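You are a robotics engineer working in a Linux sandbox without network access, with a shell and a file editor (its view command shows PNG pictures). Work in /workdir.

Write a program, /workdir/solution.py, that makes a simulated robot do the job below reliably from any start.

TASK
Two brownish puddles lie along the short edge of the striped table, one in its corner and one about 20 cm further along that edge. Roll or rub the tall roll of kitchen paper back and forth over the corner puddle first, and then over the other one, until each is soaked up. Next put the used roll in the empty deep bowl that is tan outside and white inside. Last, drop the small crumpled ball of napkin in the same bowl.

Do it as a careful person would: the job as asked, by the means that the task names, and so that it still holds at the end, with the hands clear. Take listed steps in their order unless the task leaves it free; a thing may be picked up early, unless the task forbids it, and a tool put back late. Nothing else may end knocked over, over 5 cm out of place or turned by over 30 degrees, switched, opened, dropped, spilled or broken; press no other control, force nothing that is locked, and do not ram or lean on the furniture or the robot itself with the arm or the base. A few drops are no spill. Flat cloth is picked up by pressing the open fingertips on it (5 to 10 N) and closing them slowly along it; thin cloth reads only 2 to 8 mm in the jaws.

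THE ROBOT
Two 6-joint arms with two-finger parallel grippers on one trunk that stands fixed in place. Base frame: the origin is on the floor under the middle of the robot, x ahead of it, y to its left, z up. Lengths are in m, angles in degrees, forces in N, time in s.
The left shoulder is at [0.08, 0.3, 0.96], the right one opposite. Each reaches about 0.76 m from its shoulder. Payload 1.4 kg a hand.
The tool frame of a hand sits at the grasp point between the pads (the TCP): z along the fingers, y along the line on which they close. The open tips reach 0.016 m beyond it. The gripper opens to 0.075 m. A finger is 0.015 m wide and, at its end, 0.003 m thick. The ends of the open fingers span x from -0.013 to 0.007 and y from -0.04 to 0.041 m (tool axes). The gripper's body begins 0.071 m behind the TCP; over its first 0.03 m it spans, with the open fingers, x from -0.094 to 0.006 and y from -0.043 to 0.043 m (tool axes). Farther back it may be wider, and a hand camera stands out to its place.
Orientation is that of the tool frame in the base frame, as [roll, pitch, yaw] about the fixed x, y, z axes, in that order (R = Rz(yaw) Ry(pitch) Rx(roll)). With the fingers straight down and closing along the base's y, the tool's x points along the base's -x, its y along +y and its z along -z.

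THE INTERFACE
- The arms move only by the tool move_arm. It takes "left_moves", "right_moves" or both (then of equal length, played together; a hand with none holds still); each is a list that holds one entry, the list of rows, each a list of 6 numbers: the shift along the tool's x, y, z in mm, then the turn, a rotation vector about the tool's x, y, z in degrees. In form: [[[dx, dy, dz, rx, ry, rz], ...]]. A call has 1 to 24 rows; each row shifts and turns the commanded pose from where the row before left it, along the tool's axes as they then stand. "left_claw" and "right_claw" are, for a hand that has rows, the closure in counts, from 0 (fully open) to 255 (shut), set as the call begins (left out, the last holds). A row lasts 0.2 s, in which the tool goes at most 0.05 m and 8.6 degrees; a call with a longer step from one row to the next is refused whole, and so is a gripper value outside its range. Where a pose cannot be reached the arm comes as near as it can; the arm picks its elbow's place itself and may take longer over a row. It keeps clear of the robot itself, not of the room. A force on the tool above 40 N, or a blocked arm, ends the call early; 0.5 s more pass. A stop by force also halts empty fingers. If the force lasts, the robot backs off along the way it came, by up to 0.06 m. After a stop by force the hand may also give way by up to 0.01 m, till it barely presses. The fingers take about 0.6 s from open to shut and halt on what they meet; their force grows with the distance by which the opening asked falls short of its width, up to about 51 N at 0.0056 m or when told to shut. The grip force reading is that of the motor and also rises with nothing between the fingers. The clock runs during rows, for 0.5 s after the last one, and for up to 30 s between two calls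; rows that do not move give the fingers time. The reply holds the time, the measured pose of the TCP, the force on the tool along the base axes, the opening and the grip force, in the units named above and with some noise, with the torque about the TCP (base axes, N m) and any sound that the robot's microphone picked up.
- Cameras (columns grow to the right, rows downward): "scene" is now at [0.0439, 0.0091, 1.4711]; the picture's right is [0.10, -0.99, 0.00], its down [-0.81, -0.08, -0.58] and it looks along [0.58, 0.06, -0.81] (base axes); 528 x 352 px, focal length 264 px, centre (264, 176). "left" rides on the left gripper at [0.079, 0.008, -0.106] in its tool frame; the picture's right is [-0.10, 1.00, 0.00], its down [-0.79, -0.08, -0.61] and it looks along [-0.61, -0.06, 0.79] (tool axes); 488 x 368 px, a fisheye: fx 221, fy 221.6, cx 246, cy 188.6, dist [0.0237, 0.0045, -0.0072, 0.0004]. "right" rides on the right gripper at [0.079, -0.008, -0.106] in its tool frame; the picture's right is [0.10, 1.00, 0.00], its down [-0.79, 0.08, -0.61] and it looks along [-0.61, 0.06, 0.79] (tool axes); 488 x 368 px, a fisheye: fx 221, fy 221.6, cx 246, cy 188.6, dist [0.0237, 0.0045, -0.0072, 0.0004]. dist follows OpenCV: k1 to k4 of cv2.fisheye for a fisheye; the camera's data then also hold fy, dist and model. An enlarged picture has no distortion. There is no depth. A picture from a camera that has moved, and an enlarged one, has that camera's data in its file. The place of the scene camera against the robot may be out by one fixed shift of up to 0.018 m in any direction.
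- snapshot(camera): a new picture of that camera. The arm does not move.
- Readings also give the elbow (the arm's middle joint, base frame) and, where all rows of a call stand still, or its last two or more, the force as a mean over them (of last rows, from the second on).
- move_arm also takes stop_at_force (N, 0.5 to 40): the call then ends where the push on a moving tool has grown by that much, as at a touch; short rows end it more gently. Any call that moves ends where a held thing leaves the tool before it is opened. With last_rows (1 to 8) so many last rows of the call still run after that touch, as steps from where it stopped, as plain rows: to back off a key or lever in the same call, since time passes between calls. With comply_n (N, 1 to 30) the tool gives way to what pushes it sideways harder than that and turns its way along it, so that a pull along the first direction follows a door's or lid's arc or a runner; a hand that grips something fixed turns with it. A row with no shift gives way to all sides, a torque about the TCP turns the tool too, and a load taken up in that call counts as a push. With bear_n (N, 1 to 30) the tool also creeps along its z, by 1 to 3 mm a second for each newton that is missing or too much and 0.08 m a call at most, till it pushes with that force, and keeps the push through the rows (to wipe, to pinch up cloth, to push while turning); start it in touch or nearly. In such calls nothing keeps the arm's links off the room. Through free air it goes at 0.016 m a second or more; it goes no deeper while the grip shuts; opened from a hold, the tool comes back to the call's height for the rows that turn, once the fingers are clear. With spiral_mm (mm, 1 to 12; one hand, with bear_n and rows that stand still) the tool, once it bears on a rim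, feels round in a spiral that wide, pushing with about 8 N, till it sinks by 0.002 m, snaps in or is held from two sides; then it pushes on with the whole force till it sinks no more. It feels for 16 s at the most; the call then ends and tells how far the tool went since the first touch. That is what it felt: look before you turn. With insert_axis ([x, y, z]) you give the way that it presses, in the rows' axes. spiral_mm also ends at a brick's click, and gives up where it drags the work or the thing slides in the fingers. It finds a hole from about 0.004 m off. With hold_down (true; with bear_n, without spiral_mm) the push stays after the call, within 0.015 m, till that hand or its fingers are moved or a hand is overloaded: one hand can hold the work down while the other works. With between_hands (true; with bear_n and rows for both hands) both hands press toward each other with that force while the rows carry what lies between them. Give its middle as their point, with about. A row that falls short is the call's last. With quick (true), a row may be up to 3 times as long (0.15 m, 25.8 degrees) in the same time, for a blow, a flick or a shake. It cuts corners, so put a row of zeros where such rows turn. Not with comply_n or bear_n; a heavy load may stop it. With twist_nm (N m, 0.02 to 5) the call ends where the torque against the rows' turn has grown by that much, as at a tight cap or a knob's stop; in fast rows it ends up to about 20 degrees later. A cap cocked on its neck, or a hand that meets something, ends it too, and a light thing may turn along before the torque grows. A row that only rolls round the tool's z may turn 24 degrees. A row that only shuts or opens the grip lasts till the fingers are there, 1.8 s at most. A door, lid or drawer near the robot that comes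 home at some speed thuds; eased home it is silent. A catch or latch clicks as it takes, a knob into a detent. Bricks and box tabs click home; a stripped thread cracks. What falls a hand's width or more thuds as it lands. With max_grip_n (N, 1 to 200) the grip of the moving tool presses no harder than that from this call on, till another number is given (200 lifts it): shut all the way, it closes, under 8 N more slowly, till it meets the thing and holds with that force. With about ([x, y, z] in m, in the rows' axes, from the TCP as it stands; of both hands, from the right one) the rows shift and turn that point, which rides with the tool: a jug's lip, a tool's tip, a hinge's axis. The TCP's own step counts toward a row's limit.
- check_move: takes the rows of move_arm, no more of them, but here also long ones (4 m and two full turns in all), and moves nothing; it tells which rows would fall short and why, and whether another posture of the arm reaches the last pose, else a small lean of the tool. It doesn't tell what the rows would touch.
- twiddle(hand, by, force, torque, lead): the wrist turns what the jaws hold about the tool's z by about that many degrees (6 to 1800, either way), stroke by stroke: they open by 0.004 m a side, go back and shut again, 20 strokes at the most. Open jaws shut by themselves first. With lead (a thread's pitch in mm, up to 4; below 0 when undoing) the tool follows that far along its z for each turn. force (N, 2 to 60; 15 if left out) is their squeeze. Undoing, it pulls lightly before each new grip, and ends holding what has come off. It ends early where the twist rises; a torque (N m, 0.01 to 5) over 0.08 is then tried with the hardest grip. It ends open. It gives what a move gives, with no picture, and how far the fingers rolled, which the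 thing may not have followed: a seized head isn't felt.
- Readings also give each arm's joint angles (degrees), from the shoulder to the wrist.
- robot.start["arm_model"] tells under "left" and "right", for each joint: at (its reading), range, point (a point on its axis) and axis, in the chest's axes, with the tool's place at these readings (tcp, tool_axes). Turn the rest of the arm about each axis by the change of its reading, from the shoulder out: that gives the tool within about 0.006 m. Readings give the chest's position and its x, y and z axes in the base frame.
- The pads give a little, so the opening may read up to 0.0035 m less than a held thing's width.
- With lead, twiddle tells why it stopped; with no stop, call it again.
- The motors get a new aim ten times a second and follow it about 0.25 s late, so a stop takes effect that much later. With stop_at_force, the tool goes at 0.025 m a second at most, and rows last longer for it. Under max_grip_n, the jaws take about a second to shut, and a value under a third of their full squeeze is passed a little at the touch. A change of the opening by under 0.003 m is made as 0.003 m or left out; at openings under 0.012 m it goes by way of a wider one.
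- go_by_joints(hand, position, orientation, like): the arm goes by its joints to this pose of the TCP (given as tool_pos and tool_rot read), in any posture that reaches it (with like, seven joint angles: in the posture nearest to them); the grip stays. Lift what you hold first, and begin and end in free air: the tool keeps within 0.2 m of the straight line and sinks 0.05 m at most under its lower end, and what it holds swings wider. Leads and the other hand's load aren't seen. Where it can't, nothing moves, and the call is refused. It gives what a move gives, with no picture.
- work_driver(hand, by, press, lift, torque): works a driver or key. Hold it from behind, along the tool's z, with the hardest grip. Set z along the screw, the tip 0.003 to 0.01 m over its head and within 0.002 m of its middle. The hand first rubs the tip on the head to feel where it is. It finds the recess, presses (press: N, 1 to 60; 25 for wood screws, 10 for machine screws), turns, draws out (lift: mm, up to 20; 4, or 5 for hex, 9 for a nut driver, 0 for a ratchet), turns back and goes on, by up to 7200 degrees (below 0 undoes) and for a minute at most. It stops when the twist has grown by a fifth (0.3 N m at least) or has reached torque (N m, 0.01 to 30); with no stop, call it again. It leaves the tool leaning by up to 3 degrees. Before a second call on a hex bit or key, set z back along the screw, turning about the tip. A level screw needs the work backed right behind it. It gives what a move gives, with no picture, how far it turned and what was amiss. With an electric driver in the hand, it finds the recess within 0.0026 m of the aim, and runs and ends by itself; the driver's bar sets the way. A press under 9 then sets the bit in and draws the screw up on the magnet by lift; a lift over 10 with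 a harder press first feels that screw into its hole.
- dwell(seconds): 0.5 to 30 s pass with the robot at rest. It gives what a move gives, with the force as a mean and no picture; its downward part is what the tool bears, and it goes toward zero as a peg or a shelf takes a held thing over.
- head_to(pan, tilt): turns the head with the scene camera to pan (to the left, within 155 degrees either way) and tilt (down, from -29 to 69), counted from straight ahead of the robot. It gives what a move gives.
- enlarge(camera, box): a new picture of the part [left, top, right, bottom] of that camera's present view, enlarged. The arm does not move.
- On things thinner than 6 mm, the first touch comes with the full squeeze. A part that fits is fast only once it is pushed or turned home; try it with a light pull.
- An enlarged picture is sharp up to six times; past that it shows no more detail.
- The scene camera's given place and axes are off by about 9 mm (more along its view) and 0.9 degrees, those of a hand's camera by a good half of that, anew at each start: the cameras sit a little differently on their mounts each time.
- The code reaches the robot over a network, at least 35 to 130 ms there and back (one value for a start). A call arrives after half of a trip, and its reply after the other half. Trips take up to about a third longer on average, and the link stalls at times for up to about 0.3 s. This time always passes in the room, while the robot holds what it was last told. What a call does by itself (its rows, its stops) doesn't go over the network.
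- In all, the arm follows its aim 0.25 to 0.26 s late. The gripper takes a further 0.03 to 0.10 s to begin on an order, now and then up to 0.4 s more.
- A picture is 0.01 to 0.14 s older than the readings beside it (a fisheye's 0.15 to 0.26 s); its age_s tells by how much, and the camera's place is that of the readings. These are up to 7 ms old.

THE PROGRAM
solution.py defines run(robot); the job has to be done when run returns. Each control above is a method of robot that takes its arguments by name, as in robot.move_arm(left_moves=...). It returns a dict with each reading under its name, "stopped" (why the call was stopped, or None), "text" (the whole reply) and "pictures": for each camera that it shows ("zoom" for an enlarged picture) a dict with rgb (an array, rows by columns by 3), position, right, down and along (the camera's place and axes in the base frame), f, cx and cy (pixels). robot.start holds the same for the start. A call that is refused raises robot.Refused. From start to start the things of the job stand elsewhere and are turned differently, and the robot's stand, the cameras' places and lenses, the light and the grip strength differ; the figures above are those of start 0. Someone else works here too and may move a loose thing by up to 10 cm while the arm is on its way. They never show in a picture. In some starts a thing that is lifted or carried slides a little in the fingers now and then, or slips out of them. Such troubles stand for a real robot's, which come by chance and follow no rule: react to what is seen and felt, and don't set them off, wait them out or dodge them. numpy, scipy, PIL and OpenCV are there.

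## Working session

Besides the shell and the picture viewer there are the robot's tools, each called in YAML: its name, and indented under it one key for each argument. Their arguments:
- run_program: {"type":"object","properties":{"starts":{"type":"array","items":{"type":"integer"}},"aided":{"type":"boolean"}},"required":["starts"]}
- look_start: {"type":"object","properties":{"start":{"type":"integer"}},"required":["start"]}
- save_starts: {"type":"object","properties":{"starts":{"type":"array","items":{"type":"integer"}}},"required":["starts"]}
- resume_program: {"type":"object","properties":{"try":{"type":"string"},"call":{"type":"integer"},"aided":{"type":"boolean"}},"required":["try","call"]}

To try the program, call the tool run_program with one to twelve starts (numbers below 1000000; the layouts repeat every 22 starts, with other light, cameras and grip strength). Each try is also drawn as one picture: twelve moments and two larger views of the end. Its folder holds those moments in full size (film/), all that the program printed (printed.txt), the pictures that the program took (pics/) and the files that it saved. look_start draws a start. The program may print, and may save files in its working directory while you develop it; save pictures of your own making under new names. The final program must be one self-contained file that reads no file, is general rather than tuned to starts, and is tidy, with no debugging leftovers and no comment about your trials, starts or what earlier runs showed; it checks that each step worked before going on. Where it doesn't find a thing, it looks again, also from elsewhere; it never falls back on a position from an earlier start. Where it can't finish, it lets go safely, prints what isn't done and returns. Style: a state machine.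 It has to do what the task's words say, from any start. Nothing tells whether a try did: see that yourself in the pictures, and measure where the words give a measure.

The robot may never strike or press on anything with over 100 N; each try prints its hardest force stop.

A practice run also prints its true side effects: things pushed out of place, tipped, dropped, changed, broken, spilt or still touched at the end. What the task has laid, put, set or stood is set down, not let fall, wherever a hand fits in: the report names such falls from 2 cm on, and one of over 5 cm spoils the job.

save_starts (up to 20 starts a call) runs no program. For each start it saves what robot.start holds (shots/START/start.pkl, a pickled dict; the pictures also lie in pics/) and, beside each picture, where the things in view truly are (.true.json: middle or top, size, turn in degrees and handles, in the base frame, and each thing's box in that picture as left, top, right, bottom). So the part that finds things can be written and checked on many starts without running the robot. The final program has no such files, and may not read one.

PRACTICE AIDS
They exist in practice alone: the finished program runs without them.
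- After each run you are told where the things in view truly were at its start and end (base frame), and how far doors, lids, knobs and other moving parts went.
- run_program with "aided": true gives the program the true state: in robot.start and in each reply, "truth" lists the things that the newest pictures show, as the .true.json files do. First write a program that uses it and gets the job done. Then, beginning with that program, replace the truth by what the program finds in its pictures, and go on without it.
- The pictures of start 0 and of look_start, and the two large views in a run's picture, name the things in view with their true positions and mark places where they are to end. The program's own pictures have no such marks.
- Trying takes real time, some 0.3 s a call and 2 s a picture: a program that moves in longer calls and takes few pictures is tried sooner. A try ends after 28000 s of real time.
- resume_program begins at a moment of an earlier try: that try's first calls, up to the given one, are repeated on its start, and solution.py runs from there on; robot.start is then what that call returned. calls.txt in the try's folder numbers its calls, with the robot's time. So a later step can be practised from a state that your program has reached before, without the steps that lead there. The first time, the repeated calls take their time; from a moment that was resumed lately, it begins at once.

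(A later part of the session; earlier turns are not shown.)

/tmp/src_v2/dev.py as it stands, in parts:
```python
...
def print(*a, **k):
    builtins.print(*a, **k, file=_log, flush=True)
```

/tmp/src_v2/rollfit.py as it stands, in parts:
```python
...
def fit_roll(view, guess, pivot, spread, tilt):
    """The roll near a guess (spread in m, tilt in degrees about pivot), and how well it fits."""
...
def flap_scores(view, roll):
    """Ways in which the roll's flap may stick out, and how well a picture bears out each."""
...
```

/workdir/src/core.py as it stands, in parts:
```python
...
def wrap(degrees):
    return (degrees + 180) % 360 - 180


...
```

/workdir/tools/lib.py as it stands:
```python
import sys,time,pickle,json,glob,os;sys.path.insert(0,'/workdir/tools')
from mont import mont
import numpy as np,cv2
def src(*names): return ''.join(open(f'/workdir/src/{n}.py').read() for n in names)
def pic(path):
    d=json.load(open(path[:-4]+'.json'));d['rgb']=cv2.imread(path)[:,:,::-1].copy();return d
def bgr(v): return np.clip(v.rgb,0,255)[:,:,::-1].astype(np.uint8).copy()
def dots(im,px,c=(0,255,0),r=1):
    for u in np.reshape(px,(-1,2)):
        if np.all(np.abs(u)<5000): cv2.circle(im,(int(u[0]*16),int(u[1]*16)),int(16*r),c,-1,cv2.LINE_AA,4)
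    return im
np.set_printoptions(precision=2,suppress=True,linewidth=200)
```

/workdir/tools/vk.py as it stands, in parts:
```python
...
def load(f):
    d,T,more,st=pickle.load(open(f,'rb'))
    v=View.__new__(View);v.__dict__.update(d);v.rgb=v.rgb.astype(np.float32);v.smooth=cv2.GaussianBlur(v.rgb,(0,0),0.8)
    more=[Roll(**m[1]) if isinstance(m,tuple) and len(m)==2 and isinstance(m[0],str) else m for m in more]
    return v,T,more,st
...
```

```bash
cd /workdir && cat src/hands.py
```

```text
# A shallow grip on the roll's end stays short of its flap. A deep one needs the flap to point away from the hand.
GRIP_PITCH, SHALLOW, DEEP, FLAP_AWAY = 28, 0.017, 0.032, 18
PARKED = np.array([0.33, 0.42, 1.08]), tool_frame(25, 50)
# The clear part of the table, counted from the corner puddle, and the height of what stands around it.
CLEAR_LOW, CLEAR_HIGH, CLUTTER_HEIGHT = np.array([-0.09, -0.485]), np.array([0.43, 0.07]), 0.11


def bowl_distance(points, bowl):
    """How far points lie from the bowl's wall."""
    local = np.stack([np.linalg.norm(points[..., :2] - bowl[:2], axis=-1) - BOWL_FOOT_RADIUS,
                      points[..., 2] - TABLE_Z], -1)
    wall = np.array([BOWL_RADIUS - BOWL_FOOT_RADIUS, BOWL_HEIGHT])
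    return np.linalg.norm(local - np.clip(local @ wall / (wall @ wall), 0, 1)[..., None] * wall, axis=-1)


def room_in_bowl(points, bowl):
    """How far points lie inside the bowl's wall, or inside a funnel over its rim."""
    radius = np.interp(points[..., 2] - TABLE_Z, [0, BOWL_HEIGHT, 1], [BOWL_FOOT_RADIUS, BOWL_RADIUS, 1])
    return radius - 0.003 - np.linalg.norm(points[..., :2] - bowl[:2], axis=-1)


def roll_frame(yaw, lean=0.0):
    """Axes of a roll whose top leans back, against yaw."""
    return turn([0, 0, yaw]) @ turn([0, -lean, 0])


def best_of(plans):
    """Of plans that each begin with their merit, the rest of the best one."""
    return max(plans, key=lambda plan: plan[0])[1:]


class Handling:
    """The left arm's moves among the things on the table."""

    def __init__(self, robot):
        self.arm = Arm(robot, "left")
        self.bowl = self.napkin = self.puddles = None
        self.roll = None  # the roll while it is out of the hand
        self.hold = None  # the roll while it is held, in the tool frame
        self.wrist_sightings, self.roll_sighting = [], None
        self.deep_misses = 0

    @property
    def held(self):
        return self.hold.carried_to(self.arm.position, self.arm.axes)

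    @property
    def hold_pitch(self):
        """The hand's pitch at which the held roll hangs upright."""
        return np.degrees(np.arctan2(-self.hold.axis[2], -self.hold.axis[0]))

    @property
    def work_depth(self):
        return DEEP if self.deep_misses < 3 else SHALLOW

    def suits_work(self, roll, axes, slack=38):
        """Whether a hand with these axes stands rightly to the roll and its flap for the grip to work with."""
        pitch = np.degrees(np.arctan2(-roll.axis @ axes[:, 2], -roll.axis @ axes[:, 0]))
        return abs(pitch - GRIP_PITCH) < 9 and (self.work_depth == SHALLOW
                                                or abs(roll.flap_bearing(axes) - FLAP_AWAY) < slack)

    @property
    def firm(self):
        """Whether the roll sits at the right angle and deep enough in the fingers to work with."""
        depth = self.hold.end @ self.hold.axis + 0.008
        return self.suits_work(self.hold, np.eye(3), 45) and 0.68 * self.work_depth < depth < self.work_depth + 0.014

    def carry_pose(self, place, height, frame):
        """The pose that brings the held roll's foot over place, its lowest point at this height above the table."""
        axis = self.hold.axis
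        left = unit(np.array([0.0, 1.0, 0.0]) - axis * axis[1])
        axes = frame @ np.array([np.cross(left, axis), left, axis])
        position = place - axes @ (self.hold.centre - axis * HALF_ROLL)
        return position + UP * (height - self.hold.carried_to(position, axes).lowest), axes

    def upright_over(self, place, height, aside=0.0):
        return self.carry_pose(place, height, roll_frame(self.arm.heading(place) + aside))

    def clearance(self, position, axes, ignore=()):
        """The least room between the hand, with the roll if it holds it, and the things around."""
        middles, radii = self.arm.hull(position, axes)
        room = [middles[:, 2] - radii - TABLE_Z + 0.012]
        if self.hold and "roll" not in ignore:
            roll = self.hold.carried_to(position, axes)
            middles = np.vstack([middles, roll.along(0.085, 7), roll.flap_edge])
            radii = np.r_[radii, [ROLL_RADIUS + 0.003] * 7, [0.002] * 7]
        if self.roll and "roll" not in ignore:
            room.append(self.roll.distance(middles) - radii)
        if self.bowl is not None:
            room.append(bowl_distance(middles, self.bowl) - radii)
        if self.napkin is not None and "napkin" not in ignore:
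            room.append(np.linalg.norm(middles - self.napkin, axis=1) - radii - NAPKIN_RADIUS)
        if self.puddles is not None:
            x, y, z = (middles - self.puddles[0]).T
            room.append(np.maximum(np.minimum(CLEAR_HIGH[0] - x, y - CLEAR_LOW[1]), z - CLUTTER_HEIGHT) + 0.02 - radii)
        return np.concatenate(room).min()

    def path_room(self, poses):
        """The least room on the straight way through these poses; below 0 also where the arm doesn't reach."""
        room = 1.0
        for (a, a_axes), (b, b_axes) in zip(poses[:-1], poses[1:]):
            swing = turn_of(a_axes.T @ b_axes)
            for share in np.linspace(0, 1, 2 + int(np.linalg.norm(b - a) / 0.02 + np.linalg.norm(swing) / 8))[1:]:
                pose = a + share * (b - a), a_axes @ turn(share * swing)
                room = min(room, self.clearance(*pose), 0.04 + 10 * self.arm.spare(*pose))
                if self.hold:
                    room = min(room, self.hold.carried_to(*pose).lowest)
        return room

    def travel(self, position, axes, step=0.025):
        """Goes to a pose by the plainest way that keeps clear of things."""
        arm = self.arm
        start, goal = arm.aim, arm.within_reach(position, axes)

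        def drawn(pose, back, up):
            return arm.within_reach(pose[0] - back * level_way(arm.heading(pose[0])) + up * UP, pose[1])

        ways = [[goal]]
        for back, up in ((0, 0.04), (0.05, 0.02), (0.04, 0.08), (0.12, 0.05), (0.08, 0.15), (0.16, 0.15)):
            ways += [[drawn(goal, back, up), goal], [drawn(start, back, up), goal],
                     [drawn(start, back, up), drawn(goal, back, up), goal]]
        wanted = min(0.04, self.path_room([start, start]), self.path_room([goal, goal])) - 0.004
        rooms = []
        for way in ways:
            rooms.append(self.path_room([start] + way))
            if rooms[-1] >= wanted:
                break
        if max(rooms) < max(wanted - 0.005, 0.01): print('  tight way', round(max(rooms), 3), round(wanted, 3))  # DEBUG
        arm.follow(ways[int(np.argmax(rooms))], step=step)

    def rise(self, height, way=UP):
        arm = self.arm
        arm.move(*arm.within_reach(arm.position + height * way, arm.axes), step=0.012)

    def sink(self, depth, up=UP, step=0.004):
        """Moves the hand against up by depth; returns True as soon as it bears on something."""
        arm, stalled = self.arm, 0
        goal = arm.position @ up - depth
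        while arm.position @ up > goal + 0.0015:
            before = arm.position
            arm.shift(-step * up)
            stalled = stalled + 1 if (before - arm.position) @ up < 0.45 * step else 0
            if stalled == 2:
                return True
        return False

    def close_on(self, least_gap, most_gap):
        """Shuts the fingers; whether they hold something of this width, which is watched from then on."""
        self.arm.grip(255)
        holds = least_gap < self.arm.gap < most_gap
        self.arm.least_gap = least_gap if holds else -1.0
        return holds

    def open_hand(self):
        self.hold, self.arm.least_gap = None, -1.0
        self.arm.grip(0)

    def calibrate_wrist(self, roll):
        """Finds the wrist's offsets from sightings of the roll, which stands upright on the table."""
        arm = self.arm
        self.wrist_sightings.append((arm.reading, roll.seen_from(arm.position, arm.axes)))

        def misses(offsets):
            arm.calibrate(*offsets)
            rolls = [seen.carried_to(*arm.to_true(*reading)) for reading, seen in self.wrist_sightings]
            return np.ravel([[(r.centre[2] - STANDING[2]) / 0.002, *np.degrees(r.axis[:2]) / 1.5] for r in rolls])

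        arm.calibrate(*least_squares(misses, [arm.bend, arm.twist], loss="soft_l1").x)
        centre = self.wrist_sightings[-1][1].carried_to(arm.position, arm.axes).centre
        self.roll = Roll(flat(centre) + STANDING, UP)

    def study_roll(self):
        """Looks at the standing roll with the hand's camera; False if it isn't where it was thought to be."""
        arm = self.arm
        for distance, height, pitch in ((0.15, 0.07, 35), (0.11, 0.06, 27)):
            centre = self.roll.centre
            yaw = arm.heading(centre)
            distance = min(distance, np.linalg.norm((centre - arm.base)[:2]) - 0.28)
            self.travel(centre - distance * level_way(yaw) + height * UP, tool_frame(yaw, pitch), step=0.03)
            spread, tilt = (0.008, 2) if self.wrist_sightings else (0.02, 4)
            view = arm.look()
            keep('study', view, self, self.roll, arm.position, spread, tilt)  # DEBUG
            roll, fit = fit_roll(view, self.roll, arm.position, spread, tilt)
            print('  study', roll.centre, np.degrees(roll.axis[:2]), round(fit, 2))  # DEBUG
            if fit < 0.22:
                return False
            self.calibrate_wrist(roll)
        return True

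    def plan_grip(self):
        """The best shallow grip on an end of the roll, or None.

        Returns the roll with its axis toward that end, the hand's pose, and its offset before it closes in."""
        lying, plans = self.roll.axis[2] < 0.3, []
        grips = [(pitch, 0) for pitch in range(-14, 61 if lying else GRIP_PITCH + 1, 2)]
        grips += [(pitch, 180) for pitch in range(20, 61, 4) if lying]
        for axis in [self.roll.axis, -self.roll.axis][:1 + lying]:
            roll = Roll(self.roll.centre, axis, self.roll.flap)
            ahead = level_way(self.arm.heading(roll.end)) - UP * (1 - axis[2])
            ahead = unit(ahead - axis * (axis @ ahead))
            for aside, (pitch, spin), past in product(range(-60, 61, 12), grips, (0.002, -0.004)):
                frame = np.column_stack([ahead, np.cross(axis, ahead), axis]) @ turn([0, 0, aside])
                lift = (0.007 - past * np.sin(np.radians(pitch))) / np.cos(np.radians(pitch)) - SHALLOW
                point, axes = roll.end + frame @ [past, 0, lift], frame @ tool_frame(0, pitch, spin)
                hover = frame @ ([-0.06, 0, 0] if lying else [0, 0, 0.04])
                spare = min(self.arm.spare(point + share * hover, axes) for share in (0, 0.75))
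                if spare < -0.01:
                    continue
                room = min(self.clearance(point + share * hover, axes, ["roll"]) for share in (0, 1))
                merit = 8000 * (min(spare, 0.002) + min(room, 0.015)) + 2000 * past - abs(pitch - GRIP_PITCH) - 0.3 * spin
                if not lying:
                    merit += (30 * self.suits_work(roll, axes, 20) - 0.3 * abs(aside)
                              - 0.5 * abs(wrap(roll.flap_bearing(axes) - FLAP_AWAY)))
                if room > 0.003:
                    plans.append((merit, roll, point, axes, hover))
        return best_of(plans) if plans else None

    def grasp_roll(self, roll, point, axes, hover):
        """Brings the open fingers over the roll's end under the hand camera's eye and shuts them."""
        arm, standing, sightings = self.arm, roll.axis[2] == 1, [self.roll_sighting]
        print('  plan', roll.axis, axes[:, 2], 'pitch', round(np.degrees(np.arctan2(-roll.axis @ axes[:, 2], -roll.axis @ axes[:, 0]))), 'spare', round(arm.spare(point, axes), 3))  # DEBUG
        self.travel(point + 1.3 * hover - 0.05 * axes[:, 2], axes)
        for back in (0.05, 0.0):
            arm.settle(*arm.within_reach(point + hover - back * axes[:, 2], axes))
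            view = arm.look()
            keep('near', view, self, roll, roll.end, 0.004, 1 if standing else 4)  # DEBUG
            seen, fit = fit_roll(view, roll, roll.end, 0.004, 1 if standing else 4)
            print('  near', seen.end, np.degrees(seen.axis - roll.axis), round(fit, 2))  # DEBUG
            if fit < 0.18:
                return False
            swing = np.eye(3) if standing else turn(np.degrees(np.cross(roll.axis, seen.axis)))
            point, axes, hover = seen.end + swing @ (point - roll.end), swing @ axes, swing @ hover
            roll = Roll(seen.end - swing @ roll.axis * HALF_ROLL, swing @ roll.axis)
            sightings.append((view, seen))
        if standing:
            self.roll = roll = Roll(roll.centre, UP, find_flap(sightings))
            print('  flap err', tflap(self, roll), 'bearing', round(roll.flap_bearing(axes)))  # DEBUG
        up, deep = unit(hover), standing and self.suits_work(roll, axes)
        arm.shift(point + 0.65 * hover - arm.position, step=0.008)
        arm.trim(point + 0.65 * hover)
        self.sink(0.32 * hover @ up, up)
        arm.trim(point + up * ((arm.position - point) @ up))
        point = point - deep * (self.work_depth - SHALLOW) * up
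        self.sink((arm.position - point) @ up, up)
        print('  sunk', deep, ((arm.position - point) * 1000).round(1)); tr(arm)  # DEBUG
        if (arm.position - point) @ up > 0.008 or not self.close_on(0.035, 0.056 if deep else 0.07):
            self.deep_misses += deep
            self.open_hand()
            self.rise(1.25 + 0.4 * deep, hover)
            return False
        self.hold, self.roll = roll.seen_from(arm.position, arm.axes), None
        print('  hold', (self.hold.centre*1000).round(1), arm.gap)  # DEBUG
        return True

    def check_hold(self):
        """Sees with the hand's camera whether the roll has slid in the fingers; True if it sits firmly."""
        view = self.arm.look()
        keep('hold', view, self)  # DEBUG
        slide = rim_shift(view.seen_from(self.arm.position, self.arm.axes), self.hold)
        self.hold.centre = self.hold.centre + slide * self.hold.axis
        print('  check hold', round(slide * 1000), 'pitch', round(self.hold_pitch), 'depth', round(1000 * self.hold.end @ self.hold.axis + 8), self.firm, 'err', ((self.held.centre - ttrue(self, 'kitchen roll')) * 1000).round())  # DEBUG
        return self.firm

    def lift_roll(self, height=0.06):
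        self.rise(height - self.held.lowest)

    def touch_down(self, place, aside=0.0):
        """From above a place, brings the held roll upright onto the table."""
        self.arm.move(*self.upright_over(place, 0.024, aside), step=0.01)
        return self.sink(0.05)

    def plan_turn(self, place):
        """How far to turn the hand aside when it stands the roll at a place, so that the flap points away."""
        def merit(aside):
            pose = self.upright_over(place, 0.02, aside)
            short = min(self.arm.spare(*pose) - 0.012, self.clearance(*pose) - 0.025, 0)
            return 5000 * short - 0.1 * abs(aside) - abs(wrap(self.hold.flap_bearing(np.eye(3)) + aside - FLAP_AWAY))

        return max(range(-60, 61, 5), key=merit)

    def let_roll_go(self):
        self.arm.shift(0.004 * UP)
        self.roll = self.held
        self.open_hand()
        self.rise(0.07)

    def plan_laying(self):
        """The pose that lays the held roll, level as it is, crosswise and near."""
        arm, roll, plans = self.arm, self.held, []
        for x, y, yaw in grid(np.arange(0.03, 0.2, 0.03), np.arange(-0.24, 0.0, 0.04), np.arange(-90, 91, 10)):
            swing = turn([0, 0, yaw])
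            end = flat(self.puddles[0]) + [x, y, roll.end[2]]
            pose = end + swing @ (arm.position - roll.end), swing @ arm.axes
            ends = self.hold.carried_to(*pose).along(HALF_ROLL, 2)
            inside = np.min(np.minimum((ends - self.puddles[0])[:, 0] - 0.02, -(ends - self.puddles[0])[:, 1]))
            room = min(inside + 0.02, self.clearance(*pose), arm.spare(*pose) + 0.015, 0.02)
            plans.append((10 * room - np.linalg.norm((ends - arm.base)[:, :2], axis=1).max(), *pose))
        return best_of(plans)

    def rub(self, tracks):
        """Rubs the roll's foot back and forth across the fingers, on tracks given by middle and half length."""
        arm, first = self.arm, self.off_bowl(tracks[0][0])
        self.travel(*self.upright_over(first, 0.05))
        if not self.check_hold():
            return False
        touched = self.touch_down(first)
        if touched:
            frame, height = roll_frame(arm.heading(first)), self.hold.carried_to(*arm.aim).lowest
            print('  touched', round(self.held.lowest, 4), round(height, 4))  # DEBUG
            for middle, half in tracks:
                ends = [middle + frame[:, 1] * half * side for side in (0, 1, -1, 1, -1, 0)]
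                arm.follow([self.carry_pose(self.off_bowl(end), height, frame) for end in ends], step=0.012)
        self.lift_roll()
        return touched

    def off_bowl(self, place):
        """The place, moved out to where an upright roll stays clear of the bowl."""
        way = flat(place - self.bowl)
        return place + unit(way) * max(0.0, BOWL_RADIUS + ROLL_RADIUS + 0.012 - np.linalg.norm(way))

    def plan_pinch(self, ball):
        """The room that the arm has to spare when it takes the ball, and its best pose for that."""
        plans, ignore = [], ["napkin", "roll"] if self.hold else ["napkin"]
        for aside, pitch in grid([0, -15, 15, -30, 30, -45, 45, -60], np.arange(42, 71, 4)):
            yaw = self.arm.heading(ball) + aside
            point, axes = flat(ball) - 0.005 * level_way(yaw) + UP * (TABLE_Z + 0.022), tool_frame(yaw, pitch)
            poses = [(point + rise * UP, axes) for rise in (0.004, 0.04)]
            margin = min(min(self.arm.spare(*pose), self.clearance(*pose, ignore) - 0.006) for pose in poses)
            plans.append((min(margin, 0.012) + 2e-5 * (pitch - 0.5 * abs(aside)), margin, point, axes))
        return best_of(plans)

    def rake_pose(self, ball, pull, gap, aside, least_lean):
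        """The pose that sets the roll's foot behind the ball, as upright as the reach allows.

        Where the arm is too short, the foot comes to lie on the ball. Also returns how far beside its line."""
        for lean in range(least_lean, 52, 3):
            frame = roll_frame(self.arm.heading(ball) + aside, lean)
            axis = frame[:, 2]
            normal = unit(pull - UP * (pull @ axis) / axis[2])
            on_axis = ball - normal * (ROLL_RADIUS + NAPKIN_RADIUS + gap)
            foot = on_axis + axis * (TABLE_Z + 0.011 + ROLL_RADIUS * np.hypot(*axis[:2]) - on_axis[2]) / axis[2]
            wanted, axes = self.carry_pose(foot, 0.011, frame)
            if self.arm.spare(wanted + 0.03 * UP, axes) > 0.004:
                break
        position, axes = self.arm.within_reach(wanted, axes)
        body = Roll(self.hold.centre, self.hold.axis)
        while body.carried_to(position, axes).distance(ball) < NAPKIN_RADIUS - 0.004:
            position = position + 0.002 * UP
        return position, axes, abs(np.cross(position - wanted, pull)[2])

    def plan_rake(self):
        """The poses of the best short pull on the ball that keeps clear of the bowl, and where it leaves the ball."""
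        def worth(place):
            apart = np.linalg.norm(flat(place - self.bowl))
            return 0.5 * min(self.plan_pinch(place)[0], 0.014) + 0.2 * min(apart, 0.2) + 0.8 * min(apart, 0.17)

        ball, plans, now = self.napkin, [], worth(self.napkin)
        for veer, length in grid([0, 15, 30, 45, 60, 80], [0.035, 0.06]):
            pull = level_way(self.arm.heading(ball) + 180 - veer)
            after = ball + pull * length
            gain = worth(after) - now
            for aside, lean in ((0, 0), (-15, 0), (-30, 0), (-45, 0), (-30, 24), (-50, 24), (-50, 36)):
                *poses, beside = zip(*(self.rake_pose(ball + pull * length * share, pull, 0.014 * (share == 0), aside, lean)
                                       for share in np.linspace(0, 1, 4)))
                poses = list(zip(*poses))
                room = min(self.clearance(*pose, ["napkin"]) for pose in poses)
                perch = self.hold.carried_to(*poses[0]).lowest
                merit = 0.5 * min(room, 0.04) + gain - perch - 2 * beside[0] + 2e-5 * (aside - veer - 2 * lean) - 0.01 * length
                if room > 0.009 and beside[0] < 0.012:
                    plans.append((merit, poses, after, (veer, length, aside, lean, room, perch, beside[0], gain)))
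        if plans: print('  rake', np.round(best_of(plans)[2], 3))  # DEBUG
        return best_of(plans)[:2] if plans else None

    def rake(self, poses, after):
        """Draws the ball nearer with the roll's foot."""
        arm, (position, axes), planned = self.arm, poses[0], self.hold.centre
        self.travel(position + 0.06 * UP, axes)
        if not self.check_hold():
            return
        poses = [(point + frame @ (planned - self.hold.centre), frame) for point, frame in poses]
        position = poses[0][0]
        arm.settle(position + 0.03 * UP, axes)
        arm.shift(-0.02 * UP, step=0.008)
        arm.trim(position)
        for (old, old_axes), (new, new_axes) in zip(poses[:-1], poses[1:]):
            arm.move(arm.aim[0] + new - old, new_axes @ old_axes.T @ arm.aim[1], step=0.006, angle=3)
            arm.trim(new, 0.003)
        self.napkin = after
        self.lift_roll(0.07)

    def stow_pose(self, height):
        """The pose in which the held roll, its foot at this height, and the hand have most room at the bowl."""
        plans, offsets = [], np.vstack([np.zeros(3), ring([0.008, 0.016, 0.024], 12)])
        for lean in range(0, 46, 3):
            position, axes = self.carry_pose(self.bowl, height, roll_frame(self.arm.heading(self.bowl), lean))
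            points, (middles, radii) = self.hold.carried_to(position, axes).points(0), self.arm.hull(position, axes)
            rooms = np.minimum(room_in_bowl(points + offsets[:, None], self.bowl).min(1),
                               (bowl_distance(middles + offsets[:, None], self.bowl) - radii).min(1))
            for offset, room in zip(offsets, rooms):
                short = min(self.arm.spare(position + offset + 0.015 * UP, axes) - 0.006, 0)
                merit = min(room, 0.03) + 5 * short - 1e-4 * lean - 0.2 * np.linalg.norm(offset)
                plans.append((merit, position + offset, axes, (lean, *(1000 * offset[:2]), 1000 * room, 1000 * short)))
        if height < 0.01: print('  stow', np.round(best_of(plans)[2]))  # DEBUG
        return best_of(plans)[:2]

    def lower_into_bowl(self, most):
        """Lowers the roll till it bears; where that is higher than most, draws it out again and returns False."""
        arm = self.arm
        poses = [self.stow_pose(height) for height in (0.15, 0.11, 0.07, 0.005)]
        poses[-1:] = [(poses[-1][0] + rise * UP, poses[-1][1]) for rise in (0.04, 0.024)]
        for pose in poses:
            arm.glide(*pose)
            print('     off', ((self.held.along(HALF_ROLL, 2) - self.hold.carried_to(*pose).along(HALF_ROLL, 2)) * 1000).round().ravel())  # DEBUG
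        rests = self.sink(0.045) and self.held.lowest < most
        print('  in bowl', rests, round(self.held.lowest, 3), 'err', ((self.held.centre - ttrue(self, 'kitchen roll')) * 1000).round())  # DEBUG
        if not rests:
            arm.follow(poses[2::-1], step=0.008)
        return rests

    def pinch_napkin(self):
        """From above the ball, lowers the fingers round it and shuts them."""
        arm = self.arm
        _, point, axes = self.plan_pinch(self.napkin)
        arm.settle(*arm.within_reach(point + 0.04 * UP, axes))
        arm.shift(-0.018 * UP, step=0.008)
        if self.sink(arm.position[2] - point[2]):
            point = flat(point) + UP * arm.position[2]
        arm.trim(point, 0.002)
        tr(arm, 'crumpled napkin')  # DEBUG
        pinched = self.close_on(0.006, 0.06)
        if pinched:
            self.napkin = None
        else:
            self.open_hand()
        self.rise(0.08)
        return pinched

    def drop_pose(self):
        """The pose from which the ball falls into the freest part of the bowl."""
        plans = []
        for spot in self.bowl + ring([0.03, 0.045, 0.06], 18):
            shaft = spot + np.outer([0.09, 0.13, 0.17], UP)
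            free = min(self.roll.distance(shaft).min(), room_in_bowl(shaft[1], self.bowl))
            for height, pitch in grid([0.16, 0.19, 0.23], np.arange(0, 51, 10)):
                point, axes = spot + height * UP, tool_frame(self.arm.heading(spot), pitch)
                room, spare = self.clearance(point, axes), self.arm.spare(point, axes)
                merit = 10 * min(spare, 0.004) + 2 * min(room, 0.012) + 0.3 * min(room, 0.03) + free - 0.1 * height
                plans.append((merit, point, axes, (free, room, spare, pitch)))
        print('  drop plan', np.round(best_of(plans)[2], 3))  # DEBUG
        return best_of(plans)[:2]
```

```bash
cd /workdir && cat src/job.py
```

```text
WORK_LOW, WORK_HIGH = np.array([0.32, -0.4]), np.array([0.92, 0.44])
HEAD_POSES = ((8, 48), (0, 54), (16, 42))


def block(low, high, top):
    return grid([low[0], high[0]], [low[1], high[1]], [TABLE_Z, TABLE_Z + top])


def about(point, reach, top=0.0):
    return block(point[:2] - reach, point[:2] + reach, top)


def box_about(view, points):
    """The part of a picture, of the picture's own shape, that holds these points."""
    size = np.array(view.rgb.shape[1::-1], float)
    pixels = np.clip(view.project(points), 0, size)
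    part = size * np.clip((np.ptp(pixels, axis=0) / size).max(), 1 / 6, 1)
    corner = np.clip((pixels.min(0) + pixels.max(0) - part) / 2, 0, size - part)
    return [int(round(value)) for value in (*corner, *(corner + part))]


def in_sight(view, centres, solids):
    """At which of these places a view would show the whole ball."""
    return mean_at(view, 1 - covered(view, solids), centres, 1.2 * NAPKIN_RADIUS * STAR) > 0.95


def tracks_over(spots):
    """A few short tracks that together pass over these spots."""
    tracks = []
    while len(spots) > 8 and len(tracks) < 5:
        sample = spots[::1 + len(spots) // 300]
        crowds = np.linalg.norm(sample[:, None] - spots, axis=-1) < 0.022
        crowd = crowds[np.argmax(crowds.sum(1))]
        tracks.append((spots[crowd].mean(0), 0.016))
        spots = spots[~crowd]
    return tracks


class Eyes:
    """Enlarged pictures of places on the table."""

    def __init__(self, robot, arm):
        self.robot, self.arm = robot, arm
        self.shift, self.turns, self.whole = np.zeros(3), 0, None

    def turn_head(self):
        pan, tilt = HEAD_POSES[self.turns % len(HEAD_POSES)]
        self.turns += 1
        self.robot.head_to(pan=pan, tilt=tilt)
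        self.whole = View(self.robot.snapshot(camera="scene")["pictures"]["scene"])

    def scene(self, points):
        box = box_about(self.whole, points - self.shift)
        view = View(self.robot.enlarge(camera="scene", box=box)["pictures"]["zoom"])
        view.origin += self.shift
        return view

    def hand(self, whole, points):
        reply = self.robot.enlarge(camera=self.arm.side, box=box_about(whole, points))
        return self.arm.view_of(reply["pictures"]["zoom"])


class State(Enum):
    """The job's states; each is handled by the method of its name."""

    START = "start"
    SURVEY = "survey"
    CALIBRATE = "calibrate_cameras"
    TAKE_ROLL = "take_roll"
    LAY_ROLL = "lay_roll"
    REGRIP = "regrip"
    RUB = "rub_puddle"
    CHECK_PUDDLE = "check_puddle"
    RAKE = "rake_napkin"
    STOW_ROLL = "stow_roll"
    TAKE_NAPKIN = "take_napkin"
    DROP_NAPKIN = "drop_napkin"
    DONE = "done"
    GIVE_UP = "give_up"


MOST_VISITS = {State.SURVEY: 36, State.TAKE_ROLL: 24, State.REGRIP: 16, State.RUB: 16, State.CHECK_PUDDLE: 12,
               State.RAKE: 20, State.STOW_ROLL: 10}
SIDE_ON = -40  # the hand's turn at which the scene camera sees the held roll from the side


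class Job(Handling):
    """The state machine."""

    def __init__(self, robot):
        super().__init__(robot)
        self.eyes = Eyes(robot, self.arm)
        self.calibrated = False
        self.soaked, self.passes, self.leftovers = 0, 0, None
        self.stow_tries = 0
        self.napkin_near = self.roll_stowed = self.napkin_dropped = False

    def run(self):
        state, visits = State.START, Counter()
        while state not in (State.DONE, State.GIVE_UP):
            visits[state] += 1
            print(state.name, round(self.arm.reply['time_s']))  # DEBUG
            try:
                state = getattr(self, state.value)() if visits[state] <= MOST_VISITS.get(state, 7) else State.GIVE_UP
            except (Blocked, Lost, self.arm.robot.Refused) as trouble:
                print('TROUBLE', repr(trouble), self.arm.position, self.arm.reply['text'][:150].replace('\n', ' '))  # DEBUG
                state = self.recover(trouble)
        self.finish()

    def next_step(self):
        """The state that takes up the first thing not yet done."""
        if self.roll_stowed:
            return State.DONE if self.napkin_dropped else State.TAKE_NAPKIN
        if not self.hold:
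            return State.SURVEY
        if not self.firm:
            return State.REGRIP
        if self.soaked < 2:
            return State.RUB
        return State.STOW_ROLL if self.napkin_near else State.RAKE

    def recover(self, trouble):
        """Frees the hand upward after a move that ended early or a thing that slipped away."""
        try:
            self.arm.resume()
            if isinstance(trouble, Lost) or not self.hold:
                self.open_hand()
            self.rise(np.clip(TABLE_Z + 0.3 - self.arm.position[2], 0, 0.08))
        except (Blocked, Lost, self.arm.robot.Refused) as again:
            print('TROUBLE again', repr(again))  # DEBUG
            self.hold = self.hold if self.arm.gap > self.arm.least_gap else None
        return self.next_step()

    def finish(self):
        """Sets down what is still held, draws the hand clear and tells what isn't done."""
        try:
            if self.hold:
                self.regrip()
            self.open_hand()
            self.travel(*PARKED)
        except (Blocked, Lost, self.arm.robot.Refused):
            print("The hand could not be drawn clear.")
        steps = {"the corner puddle is not soaked up": self.soaked > 0,
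                 "the second puddle is not soaked up": self.soaked > 1,
                 "the roll is not in the bowl": self.roll_stowed,
                 "the napkin is not in the bowl": self.napkin_dropped}
        for step, done in steps.items():
            if not done:
                print("Not done:", step)

    def solids(self):
        """The bowl and the roll, to tell what they hide."""
        roll = self.held if self.hold else self.roll
        return [bowl_solid(self.bowl)] + ([roll.points()] if roll else [])

    def see_roll(self, guess):
        """The roll that stands or lies near a guess, as the scene camera sees it closely, or None."""
        view, standing = self.eyes.scene(guess.points(0.032)), guess.axis[2] == 1
        roll, fit = fit_roll(view, guess, guess.centre, 0.015, 0.7 if standing else 6)
        self.roll_sighting = view, roll
        centre = view.at_height(roll.centre, TABLE_Z + (HALF_ROLL if standing else ROLL_RADIUS))
        print('  see roll', centre, roll.axis, round(fit, 2), 'err', terr(self, 'kitchen roll', centre)); keep('roll', view, self, guess, guess.centre, 0.015, 0.7 if standing else 6)  # DEBUG
        if not standing:
            return Roll(centre, unit(flat(roll.axis))) if fit > 0.3 else None
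        return Roll(centre, UP, find_flap([self.roll_sighting])) if fit > 0.2 else None

    def see_hold(self):
        """Sees from the side whether the roll has swung in the fingers, and then how deep it sits."""
        arm, held = self.arm, self.held
        view = self.eyes.scene(held.points(0.04))
        roll, fit = fit_roll(view, held, arm.position, 0.005, 8)
        axis = unit(np.cross(np.cross(roll.axis, roll.centre - view.origin), arm.axes[:, 1])) @ arm.axes
        swing = np.degrees(np.arcsin(np.cross(self.hold.axis, axis * np.sign(axis @ self.hold.axis))[1]))
        print('  see hold', round(swing, 1), round(fit, 2)); keep('side', view, self, held, arm.position, 0.005, 8)  # DEBUG
        if fit > 0.15 and abs(swing) > 4:
            self.hold = self.hold.carried_to(np.zeros(3), turn([0, swing, 0]))
        return self.check_hold()

    def see_bowl(self):
        """Finds the bowl anew, past the hand and what it holds; returns how far it has moved, or None."""
        view = self.eyes.scene(about(self.bowl, 0.21, BOWL_HEIGHT))
        bowl, fit = find_bowl(view, self.bowl[:2] - 0.13, self.bowl[:2] + 0.13, self.arm.solids() + self.solids()[1:])
        print('  see bowl', bowl, round(fit, 2), 'err', terr(self, 'enamel bowl', bowl)); keep('bowl', view, self)  # DEBUG
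        if fit < 0.55:
            return None
        moved, self.bowl = np.linalg.norm(bowl - self.bowl), bowl
        return moved

    def see_roll_in_bowl(self):
        view = self.eyes.scene(about(self.bowl, 0.14, ROLL_LENGTH))
        roll, fit = find_roll_in_bowl(view, self.bowl)
        self.roll_sighting = view, roll
        print('  roll in bowl', roll.centre, roll.axis, round(fit, 2), 'err', terr(self, 'kitchen roll', roll.centre)); keep('stowed', view, self)  # DEBUG
        return roll if fit > 0.9 else None

    def see_roll_on_table(self, view):
        """The roll that stands, or else lies, on the table, or None."""
        guess, fit = find_standing_roll(view, WORK_LOW, WORK_HIGH)
        print('  standing', guess.centre, round(fit, 2))  # DEBUG
        roll = self.see_roll(guess) if fit > 0.7 else None
        if roll or self.puddles is None:
            return roll
        view = self.eyes.scene(block(*self.clear_part(), 0.07))
        guess, fit = find_lying_roll(view, *self.clear_part(), [bowl_solid(self.bowl)])
        print('  lying', guess.centre, guess.axis, round(fit, 2), 'err', terr(self, 'kitchen roll', guess.centre)); keep('lying', view, self)  # DEBUG
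        return self.see_roll(guess) if fit > 0.6 else None

    def clear_part(self):
        return self.puddles[0][:2] + CLEAR_LOW + 0.015, self.puddles[0][:2] + CLEAR_HIGH - 0.015

    def napkin_places(self, step):
        centres = places(*self.clear_part(), step, [TABLE_Z + 0.02])
        return centres[np.linalg.norm(flat(self.bowl)[:2] - centres[:, :2], axis=1) > BOWL_FOOT_RADIUS + NAPKIN_RADIUS]

    def spot_napkin(self, view, enlarge, solids):
        """The ball's place, first picked in a wide view and then borne out in an enlarged one, or None."""
        centres = self.napkin_places(0.005)
        centres = centres[view.shows(view.project(centres), 6)]
        for _ in range(2):
            if len(centres) < 100:
                break
            guess, fit = find_napkin(view, centres, solids)
            print('  napkin?', guess, round(fit, 2), 'err', terr(self, 'crumpled napkin', guess)); keep('nap', view, self, solids, centres)  # DEBUG
            if fit < 0.3:
                break
            close = enlarge(about(guess, 0.1))
            ball, fit = find_napkin(close, guess + grid(*[np.arange(-0.03, 0.031, 0.002)] * 2, [0]), solids)
            print('  napkin!', ball, round(fit, 2), 'err', terr(self, 'crumpled napkin', ball)); keep('napz', close, self, solids, guess)  # DEBUG
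            if fit > 0.55:
                return ball
            centres = centres[np.linalg.norm(centres - guess, axis=1) > 0.04]
        return None

    def napkin_by_hand(self):
        view = self.arm.look()
        return self.spot_napkin(view, lambda points: self.eyes.hand(view, points), self.solids())

    def stand_aside(self):
        """Takes the arm out of the scene camera's way, a held roll staying over the table."""
        self.travel(*(self.upright_over(self.puddles[0], 0.05, SIDE_ON) if self.hold else PARKED))

    def plan_lookout(self, centres, weights):
        """The hand's pose from which its camera best shows these weighted places, and which of them it shows."""
        arm, plans = self.arm, []
        spots = places(*self.clear_part(), 0.05, [TABLE_Z + 0.26])
        for spot, (aside, pitch) in product(spots, grid([-40, -20, 0, 20, 40], [44, 58])):
            axes = tool_frame(arm.heading(spot) + aside, pitch)
            if arm.spare(spot, axes) < 0.005 or self.clearance(spot, axes) < 0.04:
                continue
            view = arm.camera.carried_to(spot, axes)
            roll = self.hold.carried_to(spot, axes) if self.hold else self.roll
            shown = in_sight(view, centres, [bowl_solid(self.bowl), roll.points(0.015),
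                                             spot + finger_outline()[0] @ axes.T])
            plans.append((weights @ (shown / np.linalg.norm(centres - view.origin, axis=1) ** 2), (spot, axes), shown))
        return best_of(plans)

    def locate_napkin(self, lookouts=3):
        """Looks for the ball with the scene camera, then with the hand's from some lookouts; True if it is found."""
        last, self.napkin = self.napkin, None
        self.see_bowl()
        view, solids = self.eyes.scene(block(*self.clear_part(), 0.05)), self.solids() + self.arm.solids()
        self.napkin = self.spot_napkin(view, self.eyes.scene, solids)
        centres = self.napkin_places(0.02)
        weights = np.where(in_sight(view, centres, self.solids()), 1.0, 30.0)
        if last is not None:
            weights[np.linalg.norm(centres - last, axis=1) < 0.04] += 100
        for _ in range(lookouts):
            if self.napkin is not None:
                break
            pose, shown = self.plan_lookout(centres, weights)
            print('  lookout', pose[0], pose[1][:, 2], shown.sum(), (weights > 1).sum(), (shown & (weights > 1)).sum())  # DEBUG
            self.travel(*pose)
            self.napkin = self.napkin_by_hand()
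            weights[shown] *= 0.02
        return self.napkin is not None

    def start(self):
        arm = self.arm
        arm.find_camera()
        self.eyes.turn_head()
        arm.move(flat(arm.position) + UP * (TABLE_Z + 0.19), tool_frame(0, 55))
        return State.SURVEY

    def survey(self):
        """From a parked arm, finds the bowl, the roll, the puddles and, if it shows, the napkin."""
        self.travel(*PARKED, step=0.035)
        view = self.eyes.scene(block(WORK_LOW, WORK_HIGH, ROLL_LENGTH))
        bowl, fit = find_bowl(view, WORK_LOW, WORK_HIGH)
        print('  bowl', bowl, round(fit, 2), 'err', terr(self, 'enamel bowl', bowl, True)); keep('survey', view, self)  # DEBUG
        if fit < 0.55:
            return self.look_again()
        self.bowl = bowl
        roll = self.see_roll_in_bowl() if self.soaked else None
        self.roll_stowed = roll is not None and self.soaked == 2 and self.napkin_near
        roll, last = roll or self.see_roll_on_table(view), self.roll
        if roll is None:
            return self.look_again()
        unmoved = last and np.linalg.norm(last.centre - roll.centre) < (0.06 if self.roll_stowed else 0.025)
        self.roll = Roll(roll.centre, roll.axis, last.flap) if unmoved and last.flap.any() else roll
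        if not self.calibrated:
            return State.CALIBRATE
        if self.puddles is None:
            puddles, fit = find_puddles(view, WORK_LOW - 0.06, WORK_HIGH, self.solids())
            print('  puddles', puddles, round(fit, 2), 'rel', [((p - ttrue(self, 'enamel bowl'))[:2] * 1000).round() for p in puddles])  # DEBUG
            if fit < 0.4:
                return self.look_again()
            self.puddles = puddles
        if self.roll_stowed:
            return self.next_step()
        ball = self.spot_napkin(view, self.eyes.scene, self.solids())
        self.napkin = self.napkin if ball is None else ball
        return State.TAKE_ROLL

    def look_again(self):
        self.eyes.turn_head()
        return State.SURVEY

    def calibrate_cameras(self):
        """Takes the scene camera's height from the bowl's size, and its place from the roll as the hand sees it."""
        view = self.eyes.scene(about(self.bowl, 0.14, BOWL_HEIGHT))
        bowl, _ = find_bowl(view, self.bowl[:2] - 0.04, self.bowl[:2] + 0.04, depth=0.015)
        self.eyes.shift[2] += TABLE_Z - bowl[2]
        before = self.see_roll(self.roll)
        if before and self.study_roll():
            self.travel(*PARKED, step=0.035)
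            after = self.see_roll(before)
            if after and np.linalg.norm(after.centre - before.centre) < 0.01:
                self.eyes.shift += self.roll.centre - (before.centre + after.centre) / 2
                print('  shift', self.eyes.shift * 1000, 'cal', round(self.arm.bend, 1), round(self.arm.twist, 1))  # DEBUG
                self.calibrated = True
        return State.SURVEY

    def take_roll(self):
        roll, plan = self.roll, self.plan_grip()
        if plan is None:
            return self.look_again()
        if not self.grasp_roll(*plan):
            return State.SURVEY
        self.lift_roll(0.05 + BOWL_HEIGHT * (np.linalg.norm(flat(roll.centre - self.bowl)) < BOWL_RADIUS))
        if abs(self.hold_pitch) > 42:
            return State.LAY_ROLL
        return self.next_step() if roll.axis[2] == 1 else State.REGRIP

    def lay_roll(self):
        """Lays a fallen roll, which could only be taken the wrong way round, where it can be taken rightly."""
        self.travel(*self.plan_laying(), step=0.015)
        self.sink(0.08)
        self.let_roll_go()
        return State.SURVEY

    def free_place(self):
        """A dry place well inside the table where the roll can stand and be taken again at its best pitch."""
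        corner, plans = self.puddles[0], []
        for place in corner + grid(np.arange(0.06, 0.17, 0.01), np.arange(-0.16, -0.02, 0.01), [0]):
            pose = place + UP * (ROLL_LENGTH + 0.03), tool_frame(self.arm.heading(place), GRIP_PITCH)
            room = [min(np.linalg.norm(place - puddle) for puddle in self.puddles) - 0.085, self.arm.spare(*pose),
                    np.linalg.norm(place - self.bowl) - 0.18, corner[1] - place[1] - 0.03]
            if self.napkin is not None:
                room.append(np.linalg.norm(flat(place - self.napkin)) - 0.08)
            plans.append((min(room), place))
        return best_of(plans)[0]

    def regrip(self):
        """Stands the roll on the table within easy reach, to take it anew."""
        place = self.free_place()
        self.travel(*self.upright_over(place, 0.05, SIDE_ON))
        self.see_hold()
        aside = self.plan_turn(place)
        print('  turn', aside, round(self.hold.flap_bearing(np.eye(3))))  # DEBUG
        self.travel(*self.upright_over(place, 0.05, aside))
        if not self.touch_down(place, aside):
            return State.REGRIP
        self.let_roll_go()
        return State.SURVEY

    def rub_puddle(self):
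        puddle = self.puddles[self.soaked]
        ahead = 0.027 * level_way(self.arm.heading(puddle))
        tracks = [(puddle, 0.028), (puddle + ahead, 0.022), (puddle - ahead, 0.022)]
        if not self.rub(tracks if self.leftovers is None else tracks_over(self.leftovers)):
            return self.next_step()
        self.passes += 1
        return State.CHECK_PUDDLE

    def check_puddle(self):
        """Looks at the rubbed place from over the other one, where the roll neither hides nor shades it."""
        puddle = self.puddles[self.soaked]
        self.see_bowl()
        self.travel(*self.upright_over(self.off_bowl(self.puddles[1 - self.soaked]), 0.05))
        view = self.eyes.scene(about(puddle, 0.11))
        self.leftovers, seen = wet_spots(view, puddle, self.solids() + self.arm.solids())
        print('  wet', len(self.leftovers), round(seen, 2), [((t[0]-puddle)[:2]*1000).round() for t in tracks_over(self.leftovers)]); keep('wet', view, self, puddle)  # DEBUG
        if len(self.leftovers) <= (25 if self.passes < 3 else 250):
            self.soaked, self.passes, self.leftovers = self.soaked + 1, 0, None
        return self.next_step()

    def rake_napkin(self):
        """While the roll is at hand, draws the ball to where the fingers can take it."""
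        self.stand_aside()
        if not self.see_hold():
            return State.REGRIP
        plan = self.locate_napkin() and self.plan_pinch(self.napkin)[0] < 0.008 and self.plan_rake()
        if plan:
            self.rake(*plan)
        self.napkin_near = not plan
        return self.next_step()

    def stow_roll(self):
        """Sets the roll down in the bowl."""
        self.travel(*self.stow_pose(0.17))
        moved = self.see_bowl()
        if moved is None:
            self.stand_aside()
            self.see_bowl()
        if moved is None or moved > 0.015 or not self.check_hold():
            return self.next_step()
        self.stow_tries += 1
        if not self.lower_into_bowl(0.022 if self.stow_tries == 1 else 0.045):
            return State.REGRIP
        self.let_roll_go()
        return State.SURVEY

    def take_napkin(self):
        self.stand_aside()
        if not self.locate_napkin():
            self.eyes.turn_head()
            return State.TAKE_NAPKIN
        for _ in range(3):
            margin, point, axes = self.plan_pinch(self.napkin)
            print('  pinch', round(margin, 3), point, axes[:, 2])  # DEBUG
            if margin < -0.004:
                self.napkin_near = self.roll_stowed = False
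                return State.SURVEY
            self.travel(point + 0.085 * UP, axes)
            ball = self.napkin_by_hand()
            if ball is None:
                return State.TAKE_NAPKIN
            moved, self.napkin = np.linalg.norm(ball - self.napkin), ball
            if moved < 0.025:
                break
        return State.DROP_NAPKIN if self.pinch_napkin() else State.TAKE_NAPKIN

    def drop_napkin(self):
        """Lets the ball fall into the bowl beside the roll, and makes sure that it lies there."""
        around = about(self.bowl, 0.12, BOWL_HEIGHT)
        before = self.eyes.scene(around)
        for _ in range(3):
            pose = self.drop_pose()
            self.travel(*pose)
            self.arm.trim(pose[0], 0.003)
            if (self.see_bowl() or 0) < 0.02:
                break
        print('  drop', self.arm.position - self.bowl); tr(self.arm, 'crumpled napkin')  # DEBUG
        self.open_hand()
        self.rise(0.04)
        self.travel(*PARKED)
        after = self.eyes.scene(around)
        print('  crinkled', newly_crinkled(before, after, self.bowl), 'nap at', ttrue(self, 'crumpled napkin', True) - self.bowl); keep('before', before, self); keep('after', after, self)  # DEBUG
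        self.napkin_dropped = newly_crinkled(before, after, self.bowl) > 0.25 or not self.locate_napkin(1)
        return self.next_step()


def run(robot):
    Job(robot).run()
```

```bash
cd /workdir && ls runs | tail -30; cat tools/t15.py; echo ----; cat tools/t12.py; echo ----; cat tools/vk.py; cat /tmp/ed.py; cat tools/build.sh; cat tools/st.sh tools/lg.sh
```

```text
020_start10
020_start100
020_start101
020_start102
020_start103
020_start104
020_start105
020_start12
020_start17
020_start21
020_start7
021_start103
021_start105
021_start12
021_start17
022_start3
022_start5
023_start12
024_start0
024_start1
024_start10
024_start11
024_start12
024_start17
024_start19
024_start20
024_start4
024_start6
024_start8
024_start9
from vk import *
files=sorted(glob.glob('/workdir/runs/024_start12/v*.pkl')); n=0
for i,f in enumerate(files):
    if f.endswith('_roll.pkl'): last=f
    if f.endswith('_near.pkl') and files[i+1].endswith('_near.pkl'):
        n+=1
        if n not in (3,4,5): continue
        for g in (last,f,files[i+1]):
            v,T,m,_=load(g); roll=fit_roll(v,*m)[0]; ways,sc=flap_scores(v,roll)
            a=wrap(np.degrees(np.arctan2(ways[:,1],ways[:,0]))-T['kitchen roll']['yaw']+47); o=np.argsort(a)
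            print(n,(sc[o][::15]*100).round().astype(int))
----
from vk import *
errs=[]
for d in sorted(glob.glob('/workdir/runs/02[12]_*')):
    files=sorted(glob.glob(d+'/v*.pkl')); line=[]
    last=None
    for i,f in enumerate(files):
        if f.endswith('_roll.pkl'): last=f
        if f.endswith('_near.pkl') and files[i+1].endswith('_near.pkl') and last:
            v,T,more,st=load(last)
            t=T['kitchen roll']
            if t['tilt']>3: continue
            roll,fit=fit_roll(v,*more)
            S=[(v,roll)]
            for g in files[i:i+2]:
                v2,_,m2,_=load(g); S.append((v2,fit_roll(v2,*m2)[0]))
            e=[round(wrap(np.degrees(np.arctan2(*find_flap(s)[1::-1]))-t['yaw']+47)) for s in (S[:1],S[:2],S)]
            rel=round(wrap(t['yaw']-47-np.degrees(np.arctan2(t['centre'][1]-0.3,t['centre'][0]-0.06))))
            errs.append((rel,*e,round(fit,2)))
            last=None
for e in sorted(errs): print(e, end=' ')
----
# vk.py COLS SCALE files(.pkl) -> view/m.png with true napkin circled
import sys;sys.path.insert(0,'/workdir/tools')
from lib import *
exec(src('core','arm','rollfit','find','napkin'))
def load(f):
    d,T,more,st=pickle.load(open(f,'rb'))
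    v=View.__new__(View);v.__dict__.update(d);v.rgb=v.rgb.astype(np.float32);v.smooth=cv2.GaussianBlur(v.rgb,(0,0),0.8)
    more=[Roll(**m[1]) if isinstance(m,tuple) and len(m)==2 and isinstance(m[0],str) else m for m in more]
    return v,T,more,st
if __name__=='__main__':
    ims=[]
    for f in sys.argv[3:]:
        v,T,more,st=load(f);im=bgr(v)
        if 'crumpled napkin' in T:
            c=np.array(T['crumpled napkin']['centre']);face=np.array(across(unit(c-v.origin)))
            dots(im,v.project(c+ring([0.04],16)[:,:2]@face),(255,0,255),1)
        cv2.putText(im,f.split('start')[-1][:-4],(3,14),0,0.5,(0,255,255),1);ims.append(im)
    mont(ims,'/workdir/view/m.png',int(sys.argv[1]),float(sys.argv[2]))
def sub(path, old, new, count=1):
    s=open(path).read(); assert old in s, (path, old[:60]); open(path,'w').write(s.replace(old,new,count))
def cut(path, start, end, new=''):
    s=open(path).read(); i=s.index(start); j=s.index(end,i) if end else len(s); open(path,'w').write(s[:i]+new+s[j:])
#!/bin/bash
cd /workdir/src; cat "$@" > /workdir/solution.py; python3 -m py_compile /workdir/solution.py
#!/bin/bash
# one line of states per try
for d in /workdir/runs/$1*; do echo "${d##*_start}: $(grep -E '^[A-Z]|^Not|^The' $d/log.txt | grep -vE '^(START|CALIBRATE|CHECK_PUDDLE)' | sed -E 's/^TROUBLE (again )?([A-Za-z]+).*/!\2/; s/^SURVEY.*/s/; s/^TAKE_ROLL.*/T/; s/^REGRIP.*/G/; s/^RUB.*/rub/; s/^RAKE.*/K/; s/^STOW.*/STOW/; s/^TAKE_NAP.*/N/; s/^DROP.*/D/; s/^LAY.*/LAY/' | tr '\n' ' ')"; done
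#!/bin/bash
# lg.sh RUN[_startN] [grep -v pattern]
for d in /workdir/runs/$1*; do [[ $1 == *_start* && $d != */$1 ]] && continue; echo "== ${d##*_start}"; cut -c1-200 $d/log.txt | sed 's/n roll //; s/array//g; s/  */ /g; s/\[ /[/g; s/ \]/]/g; s/\. / /g; s/\.\]/]/g' | grep -vE "${2:-^$}"; done
```

```bash
cd /workdir/tools && cat > t16.py <<'EOF'
from vk import *
from multiprocessing import Pool
cases=[]
for d in sorted(glob.glob('/workdir/runs/02[0-4]_*')):
    files=sorted(glob.glob(d+'/v*.pkl')); last=None
    for i,f in enumerate(files[:-1]):
        if f.endswith('_roll.pkl'): last=f
        if f.endswith('_near.pkl') and files[i+1].endswith('_near.pkl') and last:
            cases.append((last,f,files[i+1])); last=None
def work(c):
    out=[]
    for g in c:
        v,T,m,_=load(g)
        t=T.get('kitchen roll')
        if t is None or t['tilt']>3: return None
        try: roll=fit_roll(v,*m)[0]
        except Exception as e: return None
        ways,sc=flap_scores(v,roll)
        head=np.degrees(np.arctan2(t['centre'][1]-0.3,t['centre'][0]-0.06))
        a=(np.degrees(np.arctan2(ways[:,1],ways[:,0]))-head)%360
        o=np.argsort(a); out.append(np.interp(np.arange(360),a[o],sc[o],period=360))
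    return c, wrap(t['yaw']-47-head), np.array(out)
with Pool(8) as p: R=[r for r in p.map(work,cases) if r]
pickle.dump(R,open('/tmp/flaps.pkl','wb')); print(len(R))
EOF
nproc; time python3 t16.py
```

```text
2
83
real	1m12.774s
user	2m13.146s
sys	0m8.106s
```

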